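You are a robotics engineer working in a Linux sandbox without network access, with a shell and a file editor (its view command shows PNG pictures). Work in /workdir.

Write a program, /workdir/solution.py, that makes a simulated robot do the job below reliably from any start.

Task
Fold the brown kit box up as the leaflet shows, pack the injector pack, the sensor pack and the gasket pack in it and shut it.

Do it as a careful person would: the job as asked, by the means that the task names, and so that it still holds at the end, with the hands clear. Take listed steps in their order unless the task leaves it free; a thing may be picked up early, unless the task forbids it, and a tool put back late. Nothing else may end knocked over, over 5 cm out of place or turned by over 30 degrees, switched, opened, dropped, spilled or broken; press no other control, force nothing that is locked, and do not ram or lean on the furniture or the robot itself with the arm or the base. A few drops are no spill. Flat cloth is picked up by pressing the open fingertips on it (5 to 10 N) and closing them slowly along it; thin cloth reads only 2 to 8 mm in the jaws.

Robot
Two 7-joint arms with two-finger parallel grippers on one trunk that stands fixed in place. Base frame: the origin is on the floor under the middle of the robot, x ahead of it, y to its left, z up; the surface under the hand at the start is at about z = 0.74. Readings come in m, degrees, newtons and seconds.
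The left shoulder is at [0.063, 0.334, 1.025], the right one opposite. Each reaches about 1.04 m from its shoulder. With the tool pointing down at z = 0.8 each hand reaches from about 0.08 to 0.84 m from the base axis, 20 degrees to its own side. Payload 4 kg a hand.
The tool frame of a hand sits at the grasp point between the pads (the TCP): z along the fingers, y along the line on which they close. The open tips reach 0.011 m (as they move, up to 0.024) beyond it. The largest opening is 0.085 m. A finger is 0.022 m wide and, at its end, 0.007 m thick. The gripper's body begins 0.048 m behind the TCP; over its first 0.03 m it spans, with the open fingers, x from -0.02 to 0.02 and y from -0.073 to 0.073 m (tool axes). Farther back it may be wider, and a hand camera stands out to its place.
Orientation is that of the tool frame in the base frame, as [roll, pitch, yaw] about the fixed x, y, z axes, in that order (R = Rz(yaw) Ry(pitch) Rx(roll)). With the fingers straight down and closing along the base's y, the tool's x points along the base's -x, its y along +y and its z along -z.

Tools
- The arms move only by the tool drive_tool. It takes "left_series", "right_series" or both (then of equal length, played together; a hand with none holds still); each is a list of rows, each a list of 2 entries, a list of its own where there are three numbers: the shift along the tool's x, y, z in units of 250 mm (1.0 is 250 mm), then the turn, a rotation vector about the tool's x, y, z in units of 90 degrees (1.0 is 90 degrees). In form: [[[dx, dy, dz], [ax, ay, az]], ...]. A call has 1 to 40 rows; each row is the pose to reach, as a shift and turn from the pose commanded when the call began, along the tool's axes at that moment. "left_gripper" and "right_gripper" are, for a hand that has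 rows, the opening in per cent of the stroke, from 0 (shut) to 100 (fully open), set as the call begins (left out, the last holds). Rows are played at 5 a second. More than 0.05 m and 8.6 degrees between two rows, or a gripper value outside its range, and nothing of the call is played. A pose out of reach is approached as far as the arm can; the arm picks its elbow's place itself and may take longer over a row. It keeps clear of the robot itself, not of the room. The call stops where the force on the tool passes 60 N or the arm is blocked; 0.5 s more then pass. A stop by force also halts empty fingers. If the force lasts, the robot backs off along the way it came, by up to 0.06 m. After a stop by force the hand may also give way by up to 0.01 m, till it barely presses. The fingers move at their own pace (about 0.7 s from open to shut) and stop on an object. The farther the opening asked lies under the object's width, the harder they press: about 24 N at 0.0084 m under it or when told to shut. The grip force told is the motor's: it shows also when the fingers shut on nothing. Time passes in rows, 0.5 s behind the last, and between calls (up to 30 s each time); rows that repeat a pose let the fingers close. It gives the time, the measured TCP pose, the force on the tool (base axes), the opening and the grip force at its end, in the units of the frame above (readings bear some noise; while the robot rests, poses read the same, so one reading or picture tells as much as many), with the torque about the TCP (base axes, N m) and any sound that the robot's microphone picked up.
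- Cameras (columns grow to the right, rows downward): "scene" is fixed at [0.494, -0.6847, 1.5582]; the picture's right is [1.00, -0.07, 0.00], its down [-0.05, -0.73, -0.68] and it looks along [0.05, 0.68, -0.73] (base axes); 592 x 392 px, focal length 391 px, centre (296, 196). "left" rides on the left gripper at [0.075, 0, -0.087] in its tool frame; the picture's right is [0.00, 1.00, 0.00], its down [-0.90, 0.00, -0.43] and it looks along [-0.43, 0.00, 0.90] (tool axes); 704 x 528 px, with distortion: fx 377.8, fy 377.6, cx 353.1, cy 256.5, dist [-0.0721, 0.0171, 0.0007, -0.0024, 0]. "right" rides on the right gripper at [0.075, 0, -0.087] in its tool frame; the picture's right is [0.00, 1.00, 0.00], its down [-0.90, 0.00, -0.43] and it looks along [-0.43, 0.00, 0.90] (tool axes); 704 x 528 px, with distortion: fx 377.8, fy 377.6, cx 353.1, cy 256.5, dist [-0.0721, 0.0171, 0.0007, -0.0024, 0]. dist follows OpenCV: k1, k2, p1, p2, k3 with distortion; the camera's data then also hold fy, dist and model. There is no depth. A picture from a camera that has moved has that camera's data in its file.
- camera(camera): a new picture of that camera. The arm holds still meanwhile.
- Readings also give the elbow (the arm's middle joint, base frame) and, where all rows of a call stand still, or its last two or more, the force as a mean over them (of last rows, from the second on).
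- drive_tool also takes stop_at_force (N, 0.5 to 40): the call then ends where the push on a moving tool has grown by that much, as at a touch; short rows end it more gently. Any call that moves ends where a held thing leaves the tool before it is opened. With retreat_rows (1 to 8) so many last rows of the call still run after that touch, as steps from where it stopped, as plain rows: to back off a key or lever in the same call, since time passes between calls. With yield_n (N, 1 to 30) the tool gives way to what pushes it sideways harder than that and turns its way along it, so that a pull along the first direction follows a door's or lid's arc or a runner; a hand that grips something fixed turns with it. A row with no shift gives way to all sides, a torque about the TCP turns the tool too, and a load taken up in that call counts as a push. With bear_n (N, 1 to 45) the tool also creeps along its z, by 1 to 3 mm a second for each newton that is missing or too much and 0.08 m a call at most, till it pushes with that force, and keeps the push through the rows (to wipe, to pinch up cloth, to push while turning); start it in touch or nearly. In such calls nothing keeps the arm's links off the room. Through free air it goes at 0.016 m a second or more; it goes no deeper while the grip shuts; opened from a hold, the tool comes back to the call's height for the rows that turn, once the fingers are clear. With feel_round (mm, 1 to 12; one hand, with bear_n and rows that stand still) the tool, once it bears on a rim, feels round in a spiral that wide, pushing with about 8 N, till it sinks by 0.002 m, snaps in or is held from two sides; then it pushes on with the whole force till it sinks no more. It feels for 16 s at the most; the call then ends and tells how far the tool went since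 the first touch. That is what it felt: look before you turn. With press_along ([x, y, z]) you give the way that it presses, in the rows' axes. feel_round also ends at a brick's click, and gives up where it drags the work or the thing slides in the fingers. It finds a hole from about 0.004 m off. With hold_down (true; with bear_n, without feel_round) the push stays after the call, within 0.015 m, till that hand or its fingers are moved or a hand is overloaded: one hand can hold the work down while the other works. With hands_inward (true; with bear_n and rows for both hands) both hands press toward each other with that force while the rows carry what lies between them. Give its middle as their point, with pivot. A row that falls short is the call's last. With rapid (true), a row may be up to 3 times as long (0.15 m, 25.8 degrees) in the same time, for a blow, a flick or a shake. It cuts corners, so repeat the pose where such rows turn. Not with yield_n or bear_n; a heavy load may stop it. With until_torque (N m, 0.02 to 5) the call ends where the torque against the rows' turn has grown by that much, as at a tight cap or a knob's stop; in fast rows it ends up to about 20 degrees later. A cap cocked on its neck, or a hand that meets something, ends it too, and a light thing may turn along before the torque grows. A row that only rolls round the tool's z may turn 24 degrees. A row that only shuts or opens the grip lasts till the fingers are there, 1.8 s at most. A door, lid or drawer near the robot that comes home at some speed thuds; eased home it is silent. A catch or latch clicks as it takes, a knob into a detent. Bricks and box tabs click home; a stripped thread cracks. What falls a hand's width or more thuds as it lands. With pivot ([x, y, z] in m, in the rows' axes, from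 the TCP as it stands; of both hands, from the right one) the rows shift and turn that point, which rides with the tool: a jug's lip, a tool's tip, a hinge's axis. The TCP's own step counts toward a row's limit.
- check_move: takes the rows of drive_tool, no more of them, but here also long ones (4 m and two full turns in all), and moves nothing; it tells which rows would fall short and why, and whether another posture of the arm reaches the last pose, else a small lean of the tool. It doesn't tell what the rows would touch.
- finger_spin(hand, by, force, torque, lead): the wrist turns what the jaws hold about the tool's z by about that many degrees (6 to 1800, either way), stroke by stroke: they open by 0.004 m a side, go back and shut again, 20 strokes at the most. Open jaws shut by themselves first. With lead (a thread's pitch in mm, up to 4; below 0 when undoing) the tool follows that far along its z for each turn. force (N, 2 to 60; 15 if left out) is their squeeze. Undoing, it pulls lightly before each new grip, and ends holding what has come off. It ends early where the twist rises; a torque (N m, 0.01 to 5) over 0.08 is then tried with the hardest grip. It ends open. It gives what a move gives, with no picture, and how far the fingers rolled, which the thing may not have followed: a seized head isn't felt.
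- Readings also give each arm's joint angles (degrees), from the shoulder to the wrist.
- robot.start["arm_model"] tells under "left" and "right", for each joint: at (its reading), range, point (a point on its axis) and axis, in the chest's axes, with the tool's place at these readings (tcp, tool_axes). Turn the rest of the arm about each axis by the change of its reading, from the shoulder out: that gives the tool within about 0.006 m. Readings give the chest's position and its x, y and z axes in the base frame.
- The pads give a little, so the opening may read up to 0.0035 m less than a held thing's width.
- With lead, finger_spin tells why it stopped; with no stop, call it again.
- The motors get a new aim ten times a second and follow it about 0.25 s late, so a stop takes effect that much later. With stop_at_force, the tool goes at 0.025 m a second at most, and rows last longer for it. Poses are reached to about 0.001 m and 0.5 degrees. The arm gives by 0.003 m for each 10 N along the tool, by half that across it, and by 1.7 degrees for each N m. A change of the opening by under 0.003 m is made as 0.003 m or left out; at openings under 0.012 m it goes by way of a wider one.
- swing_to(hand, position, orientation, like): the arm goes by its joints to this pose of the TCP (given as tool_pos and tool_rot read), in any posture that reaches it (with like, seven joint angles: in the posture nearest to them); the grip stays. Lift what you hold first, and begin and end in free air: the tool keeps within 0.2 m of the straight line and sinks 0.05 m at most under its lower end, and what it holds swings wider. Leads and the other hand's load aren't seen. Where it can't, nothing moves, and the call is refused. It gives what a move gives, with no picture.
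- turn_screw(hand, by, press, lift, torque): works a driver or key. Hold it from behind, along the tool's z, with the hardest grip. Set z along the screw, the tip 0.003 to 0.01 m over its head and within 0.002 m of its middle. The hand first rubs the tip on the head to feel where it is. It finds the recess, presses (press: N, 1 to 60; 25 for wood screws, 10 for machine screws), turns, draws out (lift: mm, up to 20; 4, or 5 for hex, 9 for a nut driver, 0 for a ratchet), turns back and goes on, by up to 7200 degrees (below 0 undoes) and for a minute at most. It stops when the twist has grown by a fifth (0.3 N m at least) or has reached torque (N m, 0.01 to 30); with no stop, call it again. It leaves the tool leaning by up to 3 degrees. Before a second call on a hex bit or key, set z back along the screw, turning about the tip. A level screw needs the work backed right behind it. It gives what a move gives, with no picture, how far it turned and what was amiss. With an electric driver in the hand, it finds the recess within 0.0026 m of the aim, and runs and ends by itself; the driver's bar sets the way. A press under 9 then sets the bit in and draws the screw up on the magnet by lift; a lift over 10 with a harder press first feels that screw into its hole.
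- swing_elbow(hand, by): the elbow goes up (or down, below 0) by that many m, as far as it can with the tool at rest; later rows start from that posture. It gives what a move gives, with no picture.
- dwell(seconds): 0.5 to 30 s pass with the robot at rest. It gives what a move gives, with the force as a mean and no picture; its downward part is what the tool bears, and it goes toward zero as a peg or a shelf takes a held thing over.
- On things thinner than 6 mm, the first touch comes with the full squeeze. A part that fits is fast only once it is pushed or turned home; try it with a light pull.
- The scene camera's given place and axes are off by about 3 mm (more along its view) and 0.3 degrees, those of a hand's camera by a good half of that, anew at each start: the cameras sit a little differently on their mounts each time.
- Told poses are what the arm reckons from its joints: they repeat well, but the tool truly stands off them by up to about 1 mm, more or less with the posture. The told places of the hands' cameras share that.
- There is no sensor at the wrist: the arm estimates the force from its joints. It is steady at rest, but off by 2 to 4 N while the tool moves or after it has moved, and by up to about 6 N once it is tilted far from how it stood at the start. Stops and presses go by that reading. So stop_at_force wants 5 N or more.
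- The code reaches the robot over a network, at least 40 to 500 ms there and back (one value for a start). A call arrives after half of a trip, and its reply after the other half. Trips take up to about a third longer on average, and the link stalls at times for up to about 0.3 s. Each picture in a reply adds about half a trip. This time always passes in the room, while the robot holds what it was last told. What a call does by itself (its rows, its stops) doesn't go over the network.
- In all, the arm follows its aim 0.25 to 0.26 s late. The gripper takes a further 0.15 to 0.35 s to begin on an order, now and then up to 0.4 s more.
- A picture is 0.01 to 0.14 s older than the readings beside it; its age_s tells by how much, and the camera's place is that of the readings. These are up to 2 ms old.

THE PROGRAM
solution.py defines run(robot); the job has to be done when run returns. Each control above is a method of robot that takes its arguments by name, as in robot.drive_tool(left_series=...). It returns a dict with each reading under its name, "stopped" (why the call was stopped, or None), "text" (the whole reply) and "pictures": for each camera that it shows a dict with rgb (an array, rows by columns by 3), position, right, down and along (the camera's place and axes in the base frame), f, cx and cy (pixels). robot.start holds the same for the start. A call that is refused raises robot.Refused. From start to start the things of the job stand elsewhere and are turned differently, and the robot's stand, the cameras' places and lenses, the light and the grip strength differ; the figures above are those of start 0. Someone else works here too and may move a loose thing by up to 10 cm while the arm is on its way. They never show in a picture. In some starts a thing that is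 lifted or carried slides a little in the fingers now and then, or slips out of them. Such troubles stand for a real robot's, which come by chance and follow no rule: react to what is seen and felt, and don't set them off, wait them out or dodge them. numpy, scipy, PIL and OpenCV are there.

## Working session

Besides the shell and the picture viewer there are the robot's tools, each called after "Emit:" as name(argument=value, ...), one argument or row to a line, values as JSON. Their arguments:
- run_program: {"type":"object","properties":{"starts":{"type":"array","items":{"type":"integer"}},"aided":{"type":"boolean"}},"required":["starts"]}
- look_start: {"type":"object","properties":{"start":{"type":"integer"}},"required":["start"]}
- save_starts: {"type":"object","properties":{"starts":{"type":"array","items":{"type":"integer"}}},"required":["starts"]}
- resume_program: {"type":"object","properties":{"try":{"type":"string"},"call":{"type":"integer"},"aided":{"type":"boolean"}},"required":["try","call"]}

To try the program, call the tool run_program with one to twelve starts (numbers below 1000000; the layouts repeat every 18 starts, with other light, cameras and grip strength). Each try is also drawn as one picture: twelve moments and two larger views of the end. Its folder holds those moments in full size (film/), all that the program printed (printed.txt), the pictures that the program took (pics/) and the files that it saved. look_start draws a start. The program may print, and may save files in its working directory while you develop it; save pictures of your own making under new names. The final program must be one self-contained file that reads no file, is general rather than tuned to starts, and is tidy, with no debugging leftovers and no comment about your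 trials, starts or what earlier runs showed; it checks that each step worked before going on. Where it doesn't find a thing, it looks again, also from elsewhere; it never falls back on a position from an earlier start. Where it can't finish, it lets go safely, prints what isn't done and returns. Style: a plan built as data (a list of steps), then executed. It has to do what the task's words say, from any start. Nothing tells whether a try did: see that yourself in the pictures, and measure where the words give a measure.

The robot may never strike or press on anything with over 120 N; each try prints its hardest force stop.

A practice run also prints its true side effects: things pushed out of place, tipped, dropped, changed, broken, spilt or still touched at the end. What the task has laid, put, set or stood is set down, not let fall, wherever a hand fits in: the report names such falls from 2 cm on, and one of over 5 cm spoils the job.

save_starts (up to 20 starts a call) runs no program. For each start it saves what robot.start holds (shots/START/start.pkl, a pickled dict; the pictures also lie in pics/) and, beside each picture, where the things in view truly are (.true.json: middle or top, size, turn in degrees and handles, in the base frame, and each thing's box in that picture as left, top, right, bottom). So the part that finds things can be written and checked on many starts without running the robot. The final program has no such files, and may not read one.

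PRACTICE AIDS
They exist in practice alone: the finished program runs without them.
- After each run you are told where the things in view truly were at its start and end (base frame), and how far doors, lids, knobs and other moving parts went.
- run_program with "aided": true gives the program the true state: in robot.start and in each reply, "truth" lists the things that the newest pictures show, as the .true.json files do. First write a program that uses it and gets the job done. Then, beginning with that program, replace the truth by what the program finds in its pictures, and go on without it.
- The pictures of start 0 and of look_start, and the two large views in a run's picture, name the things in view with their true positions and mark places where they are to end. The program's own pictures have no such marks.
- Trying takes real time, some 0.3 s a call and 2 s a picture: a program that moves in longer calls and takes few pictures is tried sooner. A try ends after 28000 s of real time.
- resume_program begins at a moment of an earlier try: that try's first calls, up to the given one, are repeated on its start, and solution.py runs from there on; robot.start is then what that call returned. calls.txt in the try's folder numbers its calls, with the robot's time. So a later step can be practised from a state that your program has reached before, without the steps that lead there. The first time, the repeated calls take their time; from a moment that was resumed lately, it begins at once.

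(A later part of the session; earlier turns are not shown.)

View /workdir/runs/049_start46/film.png

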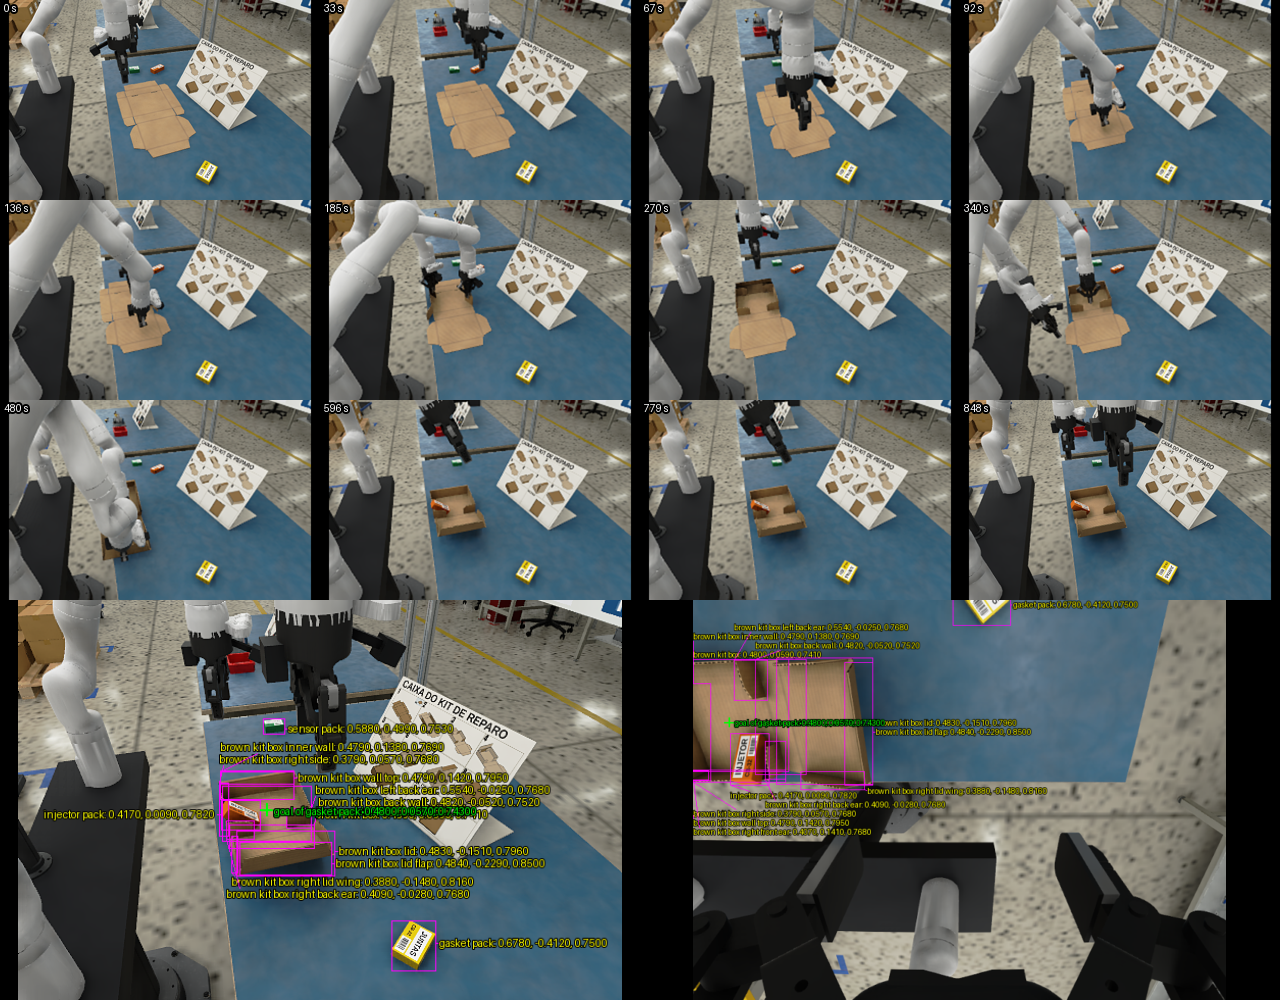

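```bash
cd /workdir; ls; wc -l dev/*.py; cat dev/base.py
```

```text
dev
keep
pics
runs
shots
solution.py
start0
   225 dev/base.py
   100 dev/dbg.py
    42 dev/ev.py
     4 dev/exp.py
    36 dev/fake.py
    29 dev/geo.py
     8 dev/grid.py
    32 dev/h.py
   104 dev/iksim.py
    31 dev/kin.py
    24 dev/lib0.py
    83 dev/lib1.py
    21 dev/mk.py
   335 dev/old_steps.py
    18 dev/ortho.py
    55 dev/plan.py
    50 dev/real.py
    23 dev/seq.py
   217 dev/sim.py
   580 dev/steps.py
     9 dev/sub.py
   251 dev/vision.py
    32 dev/vt.py
  2309 total
import re
from collections import namedtuple

import cv2
import numpy as np
from scipy.spatial.transform import Rotation

HANDS = ('left', 'right')
SIDE = {'left': 1, 'right': -1}
OTHER = {'left': 'right', 'right': 'left'}
TABLE = 740.0
CARD = 2.6
TIP = 23.6
PAD = 11.0
SHOULDER = np.array([63.0, 334.0, 1025.0])
WRIST = 306.0
REACH = (262.0, 722.0)
POSTURE = [0, 30, 0, 85, 0, 70, 0]
GENTLE = 12


# ---------------------------------------------------------------- frames (mm, degrees)

def sin(a):
    return np.sin(np.radians(a))


def cos(a):
    return np.cos(np.radians(a))


def shift(x=0.0, y=0.0, z=0.0):
    m = np.eye(4)
    m[:3, 3] = x, y, z
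    return m


def turn(axis, angle):
    i, j = {'x': (1, 2), 'y': (2, 0), 'z': (0, 1)}[axis]
    m = np.eye(4)
    m[i, i] = m[j, j] = cos(angle)
    m[j, i] = sin(angle)
    m[i, j] = -m[j, i]
    return m


def flat(x, y, yaw):
    """A frame that lies on the table."""
    return shift(x, y, TABLE) @ turn('z', yaw)


def heading(frame):
    return np.degrees(np.arctan2(frame[1, 0], frame[0, 0]))


def tip_depth(gap):
    """How far the fingertips stand beyond the TCP at this opening."""
    return np.sqrt(57.5 ** 2 - (gap / 2 - 5.6) ** 2) - 33.6


def hand_at(x, y, z, lean=0.0, side=0.0, spin=0.0, gap=0.0, point=(0.0, 0.0)):
    """Tool pose with a point of the fingertips at x, y, z. The wrist leans toward +x by
    lean and toward +y by side; with spin 0 the jaws close along y and the camera is at +x."""
    return (shift(x, y, z) @ turn('y', lean) @ turn('x', -side) @ turn('z', spin) @ turn('x', 180)
            @ shift(-point[0], -point[1], -tip_depth(gap)))


def between(a, b, t):
    m = np.eye(4)
    spin = Rotation.from_matrix(a[:3, :3].T @ b[:3, :3]).as_rotvec()
    m[:3, :3] = a[:3, :3] @ Rotation.from_rotvec(spin * t).as_matrix()
    m[:3, 3] = a[:3, 3] + (b[:3, 3] - a[:3, 3]) * t
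    return m


def apart(a, b):
    """Distance and angle between two poses."""
    return (np.linalg.norm(a[:3, 3] - b[:3, 3]),
            np.degrees(Rotation.from_matrix(a[:3, :3].T @ b[:3, :3]).magnitude()))


def fill(last, poses, step):
    """The poses with enough others between them for the rows of a move."""
    out = []
    for pose in poses:
        distance, angle = apart(last, pose)
        n = int(max(1, np.ceil(distance / step), np.ceil(angle / 8.4)))
        out += [between(last, pose, i / n) for i in range(1, n + 1)]
        last = pose
    return out


def arm_span(hand, pose):
    """From the shoulder to the wrist."""
    return (pose @ [0, 0, -WRIST, 1])[:3] - SHOULDER * [1, SIDE[hand], 1]


def within_reach(hand, pose):
    """The pose, shifted ahead or back as far as the arm needs."""
    span = arm_span(hand, pose)
    ahead = np.sqrt(np.maximum(np.square(REACH) - span[1] ** 2 - span[2] ** 2, 0))
    return shift(np.clip(span[0], *ahead) - span[0]) @ pose


class Failed(Exception):
    pass


# ---------------------------------------------------------------- arms

class Arms:
    """Moves the hands through poses given in the base frame."""

    def __init__(self, robot):
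        self.robot = robot
        self.now = robot.start
        self.aim = {h: self.pose(h) for h in HANDS}
        self.mount = {h: np.zeros(3) for h in HANDS}

    def pose(self, hand):
        m = shift(*np.multiply(self.now[hand + '_tool_pos'], 1000))
        m[:3, :3] = Rotation.from_euler('xyz', self.now[hand + '_tool_rot'], degrees=True).as_matrix()
        return m

    def gap(self, hand):
        return self.now[hand + '_finger_gap'] * 1000

    def move(self, ways, gaps=None, step=48.0, holding=False, **options):
        """Plays ways, a list of poses for each hand that moves, and sets the jaws to gaps as it begins."""
        gaps = gaps or {}
        ways = {h: ways.get(h, [self.aim[h]]) for h in HANDS if h in ways or h in gaps}
        while ways:
            ways = {h: fill(self.aim[h], way, step) for h, way in ways.items()}
            count = max(map(len, ways.values()))
            ways = {h: way + way[-1:] * (count - len(way)) for h, way in ways.items()}
            call = {h + '_gripper': min(100.0, g / 0.85) for h, g in gaps.items()}
            for h, way in ways.items():
                call[h + '_series'] = [[list(m[:3, 3] / 250), list(Rotation.from_matrix(m[:3, :3]).as_rotvec() / (np.pi / 2))]
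                                       for m in np.linalg.inv(self.aim[h]) @ np.array(way[:40])]
            self.now = self.robot.drive_tool(**call, **options)
            self.note()
            gaps, done, stop = {}, min(count, 40), self.now['stopped']
            if 'out of reach' in self.now['text']:
                self.aim = {h: self.pose(h) for h in HANDS}
                raise Failed('a pose was out of reach')
            if stop:
                self.aim = {h: self.pose(h) for h in HANDS}
                if holding or 'held thing' not in stop:
                    raise Failed(stop)
                done = min(count - 1, int(re.search(r'row (\d+)', self.now['text']).group(1)))
            else:
                self.aim.update({h: way[done - 1] for h, way in ways.items()})
            ways = {h: way[done:] for h, way in ways.items() if done < count}

    def tried(self, ways, gaps=None, **options):
        """A move that may end early. Tells whether it went all the way."""
        try:
            self.move(ways, gaps, **options)
        except Failed:
            return False
        return True

    def firm(self, poses, rounds=2):
        """Corrects the hands' aims by what the arms give under load."""
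        for _ in range(rounds):
            lags = {h: p[:3, 3] - self.pose(h)[:3, 3] for h, p in poses.items()}
            if max(map(np.linalg.norm, lags.values())) > 1.2:
                self.move({h: [shift(*lag) @ self.aim[h]] for h, lag in lags.items()})

    def swing(self, hand, pose):
        """Takes the hand to a pose with the elbow up."""
        angles = Rotation.from_matrix(pose[:3, :3]).as_euler('xyz', degrees=True)
        try:
            self.now = self.robot.swing_to(hand=hand, position=list(pose[:3, 3] / 1000), orientation=list(angles), like=POSTURE)
        except self.robot.Refused as refusal:
            raise Failed(str(refusal))
        self.aim = {h: self.pose(h) for h in HANDS}

    def upright(self, hand):
        """Whether the elbow is over the arm and the wrist is not turned over."""
        joints = np.array(self.now[hand + '_joint angles'])
        return joints[5] > -20 and abs(joints[[0, 2, 4]]).max() < 110 and abs(joints[6]) < 170

    def settle(self, hand):
        """The elbow wanders from move to move. This brings it back to the top."""
        joints = self.now[hand + '_joint angles']
        if joints[1] < 0 or abs(joints[2] * sin(joints[1])) > 8:
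            self.swing(hand, self.aim[hand])

    def view(self, hand):
        """A picture from the resting hand. In free air it stands as commanded, which corrects an aim that a stop has blurred."""
        if np.greater(apart(self.pose(hand), self.aim[hand]), (1.8, 0.9)).any():
            self.aim[hand] = self.pose(hand)
        return View(self.robot.camera(camera=hand)['pictures'][hand], self.mount[hand])

    def note(self):
        pass

    def wait(self, seconds):
        self.now = self.robot.dwell(seconds=seconds)

    def raised(self, hand, height):
        """The hand's pose, lifted so that the TCP is at least this high over the table."""
        return shift(z=max(0.0, TABLE + height - self.aim[hand][2, 3])) @ self.aim[hand]

    def stages(self, hand, pose, height):
        """A way up, across and down to a pose. The wrist never spins through the half turn."""
        start = self.raised(hand, height)
        end = shift(z=max(0.0, TABLE + height - pose[2, 3])) @ pose
        middle = between(start, end, 0.5)
        a, b = heading(start), heading(end)
        if abs(a - b) > 150:
            middle[:3, :3] = hand_at(0, 0, 0, spin=(a + b) / 2)[:3, :3]
        return [self.aim[hand], within_reach(hand, start), middle, within_reach(hand, end), pose]

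    def travel(self, poses, height, then=None, gaps=None):
        """Takes the hands to these poses at a safe height, in step with each other, and on through those in then."""
        stages = {h: self.stages(h, p, height) for h, p in poses.items()}
        ways = {h: [] for h in poses}
        for i in range(4):
            rows = max(len(fill(s[i], [s[i + 1]], 46)) for s in stages.values())
            for h, s in stages.items():
                way = [between(s[i], s[i + 1], (row + 1) / rows) for row in range(rows)]
                ways[h] += [within_reach(h, p) for p in way] if i in (1, 2) else way
        self.move({h: way + (then or {}).get(h, []) for h, way in ways.items()}, gaps)
```

```bash
cd /workdir; cat dev/vision.py
```

```text
# ---------------------------------------------------------------- the blank

def rectangle(length, half, end=None):
    return [(0, -half), (length, -(end or half)), (length, end or half), (0, half)]


def mirrored(outline, sign):
    return [(x, sign * y) for x, y in outline]


EAR = [(0, 51.5), (39.5, 51.5), (60, 41.5), (60, 3.2), (0, 3.2)]
WING = [(45.8, 56.3), (45.8, 138.3), (0, 157), (0, 7), (9.5, 8.8), (18.5, 13.3), (27.5, 22.3), (36.5, 35.3)]
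SIDE_WALL = [(53, -83.5), (53, 83.5), (0, 83.5), (0, -83.5)]

# name: parent, a point of the crease on the parent, the way out from it, the outline, whether its first edge shows flutes.
# The box's x runs to the far side and its y to the front wall.
PANELS = {
    'base': (None, (-101.5, 0), 0, rectangle(203, 86.5), False),
    'far side': ('base', (203, 0), 0, SIDE_WALL, True),
    'near side': ('base', (0, 0), 180, SIDE_WALL, True),
    'far front ear': ('far side', (0, 83.5), 90, mirrored(EAR, -1), True),
    'far back ear': ('far side', (0, -83.5), -90, EAR, True),
    'near front ear': ('near side', (0, -83.5), -90, EAR, True),
    'near back ear': ('near side', (0, 83.5), 90, mirrored(EAR, -1), True),
    'front wall': ('base', (101.5, 86.5), 90, rectangle(53.1, 103), False),
    'wall top': ('front wall', (53.1, 0), 0, rectangle(6.2, 101), False),
    'inner wall': ('wall top', (6.2, 0), 0, rectangle(52.7, 98.5, 96), False),
    'back wall': ('base', (101.5, -86.5), -90, rectangle(53.2, 103), False),
    'lid': ('back wall', (53.2, 0), 0, rectangle(163.3, 96.5), False),
    'far wing': ('lid', (0, 96.5), 90, mirrored(WING, -1), True),
    'near wing': ('lid', (0, -96.5), -90, WING, True),
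    'flap': ('lid', (163.3, 0), 0, rectangle(47, 93, 80), False),
}
HINGES = list(PANELS)[1:]
PLACE = ['x', 'y', 'yaw']


def rocked(angle):
    """A turn about the back wall's crease that lifts the front and lowers the lid."""
    return shift(0, -86.5, CARD / 2) @ turn('x', angle) @ shift(0, 86.5, -CARD / 2)


def panel_frames(state):
    """Where each panel is. A state holds the box's place, the angle of each crease and whether the box lies rocked onto its lid."""
    frames = {None: flat(*(state[k] for k in PLACE)) @ rocked(state['on lid'] * state['back wall']) @ shift(z=CARD / 2 + state.get('z', 0))}
    for name, (parent, hinge, outward, _, _) in PANELS.items():
        frames[name] = frames[parent] @ shift(*hinge) @ turn('z', outward) @ turn('y', -state.get(name, 0))
    return frames


def prism(frame, outline, low, high):
    return np.array([(x, y, z, 1) for z in (low, high) for x, y in outline]) @ frame[:3].T


def box_solids(frames):
    return [prism(frames[name], panel[3], -CARD / 2, CARD / 2) for name, panel in PANELS.items()]


# ---------------------------------------------------------------- the packs

Pack = namedtuple('Pack', 'size hue saturation chroma spot')
PACKS = {
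    'injector pack': Pack((90, 40, 27), (8, 29), 0.68, 0.3, (-22, -49.5)),
    'sensor pack': Pack((65, 48, 26), (110, 170), 0.35, 0.1, (-42, 17)),
    'gasket pack': Pack((75, 52, 20), (41, 65), 0.55, 0.26, (44, 8)),
}


# ---------------------------------------------------------------- pictures

class View:
    """A picture of a hand's camera, freed of distortion."""
    ZOOM = 2

    def __init__(self, picture, mount=(0, 0, 0)):
        lens = np.array([[picture['f'], 0, picture['cx']], [0, picture.get('fy', picture['f']), picture['cy']], [0, 0, 1]])
        rgb = cv2.undistort(picture['rgb'], lens, np.array(picture.get('dist', np.zeros(5)), float)).astype(np.float32)
        self.axes = np.array([picture['right'], picture['down'], picture['along']])
        self.eye = np.multiply(picture['position'], 1000) + mount @ self.axes
        self.matrix = lens @ self.axes
        rows, columns = np.indices(rgb.shape[:2])
        across, down = abs(columns - lens[0, 2]) / lens[0, 0], (rows - lens[1, 2]) / lens[1, 1]
        self.clear = (down < 0.115) | (down < 0.5) & (across < 0.29) | (down < 0.3) & (across > 0.62)   # not behind the open fingers
        rays = np.dstack([columns, rows, np.ones_like(rows)]) @ np.linalg.inv(self.matrix).T
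        self.ground = self.eye[:2] + rays[..., :2] * ((TABLE - self.eye[2]) / np.minimum(rays[..., 2:], -0.05))
        red, green, blue = cv2.split(rgb)
        self.hsv = cv2.cvtColor(cv2.GaussianBlur(rgb, (0, 0), 0.8) / 255, cv2.COLOR_RGB2HSV)
        self.warmth = (red - blue) / (red + blue + 20)
        self.shade = np.log(red + green + blue + 30)
        self.table = (abs(self.hsv[..., 0] - 207) < 22) & (self.hsv[..., 1] > 0.22) & (self.hsv[..., 2] > 0.15)
        self.card = (abs(self.hsv[..., 0] - 32) < 12) & (abs(self.hsv[..., 1] - 0.45) < 0.2)

    def coloured(self, pack):
        hue, saturation, value = cv2.split(self.hsv)
        return (hue > pack.hue[0]) & (hue < pack.hue[1]) & (saturation > pack.saturation) & (value > 0.1)

    def pixels(self, points):
        p = (points - self.eye) @ self.matrix.T
        return p[:, :2] / np.maximum(p[:, 2:], 20)

    def weigh(self, evidence):
        """A finer map of how much each pixel speaks for the thing that is looked for, from -1 to 1."""
        return cv2.resize((np.clip(evidence, -1, 1) * self.clear).astype(np.float32), None, fx=self.ZOOM, fy=self.ZOOM)

    def outline(self, evidence, solids, margin=2):
        """The part of the map round these convex solids, and the mask of what they cover in it."""
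        hulls = [cv2.convexHull(np.int32(((self.pixels(s) + 0.5) * self.ZOOM - 0.5) * 16)) for s in solids]
        corners = np.vstack(hulls)[:, 0] // 16
        low, high = np.clip([corners.min(0) - margin, corners.max(0) + margin], [[0], [1]], np.subtract(evidence.shape[::-1], [[1], [0]]))
        part = evidence[low[1]:high[1], low[0]:high[0]]
        mask = np.zeros(part.shape, np.uint8)
        for hull in hulls:
            cv2.fillConvexPoly(mask, np.int32(hull - low * 16), 1, cv2.LINE_8, 4)
        return part, mask

    def cover(self, evidence, solids):
        part, mask = self.outline(evidence, solids)
        return cv2.mean(part, mask)[0] * cv2.countNonZero(mask) / self.ZOOM ** 2

    def contrast(self, evidence, solids):
        """How well the solids' outline follows a border in the map: 1 at best. Also the outline's length."""
        part, mask = self.outline(evidence, solids, 12)
        near, far = np.ones((5, 5), np.uint8), np.ones((15, 15), np.uint8)
        inside = part[(cv2.erode(mask, near) > cv2.erode(mask, far)) & (part != 0)]
        outside = part[(cv2.dilate(mask, far) > cv2.dilate(mask, near)) & (part != 0)]
        return ((inside > 0).mean() - (outside > 0).mean(), inside.size) if inside.size and outside.size else (0.0, 0)

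    def ripple(self, a, b):
        """How strongly the flutes of a cut edge show along the line from a to b."""
        x, y = self.pixels(np.linspace(a, b, int(np.linalg.norm(b - a)))).T.astype(np.float32)[:, None]
        wave = np.diff(cv2.remap(self.shade, x, y, cv2.INTER_LINEAR, borderMode=cv2.BORDER_REPLICATE)[0])
        return np.minimum(abs(wave), 0.2).sum()

    def bare(self, x, y, radius):
        """Whether nothing but table shows round this place."""
        near = np.linalg.norm(self.ground - [x, y], axis=2) < radius
        return near.sum() > 500 and not near[[0, -1]].any() and not near[:, [0, -1]].any() and (self.table & self.clear)[near].mean() > 0.97


def climb(score, state, names, steps):
    """Improves the named entries of a state in ever finer steps."""
    moves = [{name: 0.3 if name == 'yaw' else 1} for name in names]
    if 'back wall' in names and 'lid' in names:
        moves.append({'back wall': 1, 'lid': -1})
    best = score(state)
    for step in steps:
        for _ in range(12):
            before = best
            for move in moves:
                for sign in (1, -1):
                    trial = {**state, **{name: state[name] + sign * step * share for name, share in move.items()}}
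                    value = score(trial)
                    if value > best + 0.5:
                        best, state = value, trial
                        break
            if best == before:
                break
    return state


def find_edge(views):
    """How far ahead the blue top of the table begins, or None."""
    bins = np.arange(150, 700, 2.0)
    blue, other = 0, 0
    for view in views:
        x, ahead = view.ground[..., 0], view.clear & (abs(view.ground[..., 1]) < 450)
        blue += np.histogram(x[ahead & view.table], bins)[0]
        other += np.histogram(x[ahead & ~view.table & ~view.card], bins)[0]
    share = np.convolve(blue, np.ones(8), 'valid') / (np.convolve(blue + other, np.ones(8), 'valid') + 50)
    rise = share[8:] - share[:-8]
    return bins[rise.argmax() + 8] - 2 if rise.max() > 0.5 else None


def card_evidence(view, edge):
    """Brown card against the blue table, or against the floor in front of it."""
    on_table = view.ground[..., 0] > edge + 4
    card, table = (np.median(view.warmth[on_table & view.clear & mask]) if (on_table & view.clear & mask).sum() > 300 else usual
                   for mask, usual in ((view.card, 0.23), (view.table, -0.3)))
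    ground = np.where(on_table, table, table + 0.75 * (card - table))
    return view.weigh((2 * view.warmth - card - ground) / (card - ground))


def find_box(views, edge, state, scanned=(), refined=()):
    """Fits the blank to the pictures: its place, and creases that are searched anew or only refined. None if it does not fit."""
    maps = [card_evidence(view, edge) for view in views]
    expected = state['lid']   # from above, the lid's angle and the back wall's are hard to tell apart

    def score(trial):
        if trial['back wall'] + trial['lid'] > 183:
            return -np.inf
        frames = panel_frames(trial)
        solids = box_solids(frames)
        rims = [prism(frames[name], panel[3][:2], 0, 0)[:2] for name, panel in PANELS.items()
                if panel[4] and abs(frames[name][2, 2]) < 0.7]
        return sum(view.cover(evidence, solids) + 12 * sum(view.ripple(*rim) for rim in rims)
                   for view, evidence in zip(views, maps)) - 20 * abs(trial['lid'] - expected)

    if 'lid' not in scanned:
        rests = (0, 1) if 18 < state['back wall'] < 55 else (0,)
        state = max((climb(score, {**state, 'on lid': rest}, PLACE, (48, 24, 12, 6, 3, 1.5)) for rest in rests), key=score)
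    for _ in range(2):
        if 'lid' in scanned:
            lids = [{**state, 'on lid': 0, 'back wall': back, 'lid': lid} for back in range(0, 91, 9) for lid in range(0, 100, 9)]
            lids += [{**state, 'on lid': 1, 'back wall': back, 'lid': 0} for back in range(20, 55, 5)]
            state = climb(score, max([state] + lids, key=score), PLACE, (48, 24, 12, 6, 3))
        for name in scanned:
            angles = np.arange(-50 if name.endswith('ear') else 0, 126, 2.0)
            state = max([state] + [{**state, name: a} for a in angles], key=score)
        state = climb(score, state, PLACE + [*dict.fromkeys([*scanned, *refined])], (3, 1.5, 0.7, 0.3))
    fits = np.array([view.contrast(evidence, box_solids(panel_frames(state))) for view, evidence in zip(views, maps)])
    state['lid slope'] = state['back wall'] + state['lid']
    state['fit'] = fits[:, 0] @ fits[:, 1] / (fits[:, 1].sum() + 500)
    return state if state['fit'] > 0.6 else None


def find_pack(views, edge, pack):
    """The frame of a pack on the table or in the box, or None. A patch of its colour tells where to fit its shape."""
    length, width, height = pack.size
    outline = [(x * length / 2, y * width / 2) for x in (-1, 1) for y in (-1, 1)]
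    found = []
    for view in views:
        own = view.coloured(pack) & view.clear & (view.ground[..., 0] > edge - 20) & (abs(view.ground[..., 1]) < 710)
        vivid = view.hsv[..., 1] * view.hsv[..., 2] > pack.chroma   # shaded card is orange too, but dull
        _, labels = cv2.connectedComponents(np.uint8(own))
        sizes = np.bincount(labels[own & vivid], minlength=1)
        seeds = [i for i in np.argsort(-sizes)[:3] if sizes[i] > max(25, (labels == i).sum() / 5)]
        if not seeds:
            continue
        other = np.any([view.coloured(p) for p in PACKS.values() if p is not pack], axis=0)
        card = cv2.morphologyEx(np.uint8(view.card), cv2.MORPH_OPEN, np.ones((7, 7), np.uint8)) > 0   # a blurred orange rim looks like card
        evidence = view.weigh(np.where(own, 1, np.where(view.table | card | other, -1, 0.8)))

        def solid(s):
            return [prism(flat(s['x'], s['y'], s['turn']), outline, 0, height)]

        def score(s):
            return view.cover(evidence, solid(s))

        for seed in seeds:
            spot = view.ground[labels == seed].mean(0)
            x, y = spot + (view.eye[:2] - spot) * height / (view.eye[2] - TABLE)
            names = ['x', 'y', 'turn']
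            rough = max((climb(score, {'x': x, 'y': y, 'turn': a}, names, (14, 7)) for a in range(0, 180, 45)), key=score)
            state = climb(score, rough, names, (3, 1.5, 0.7, 0.3))
            area = cv2.contourArea(cv2.convexHull(np.float32(view.pixels(solid(state)[0]))))
            if state['x'] > edge and view.contrast(evidence, solid(state))[0] > 0.35:
                found.append((score(state) / area, flat(*state.values())))
    fit, frame = max(found, key=lambda f: f[0], default=(0, None))
    return frame if fit > 0.6 else None
```

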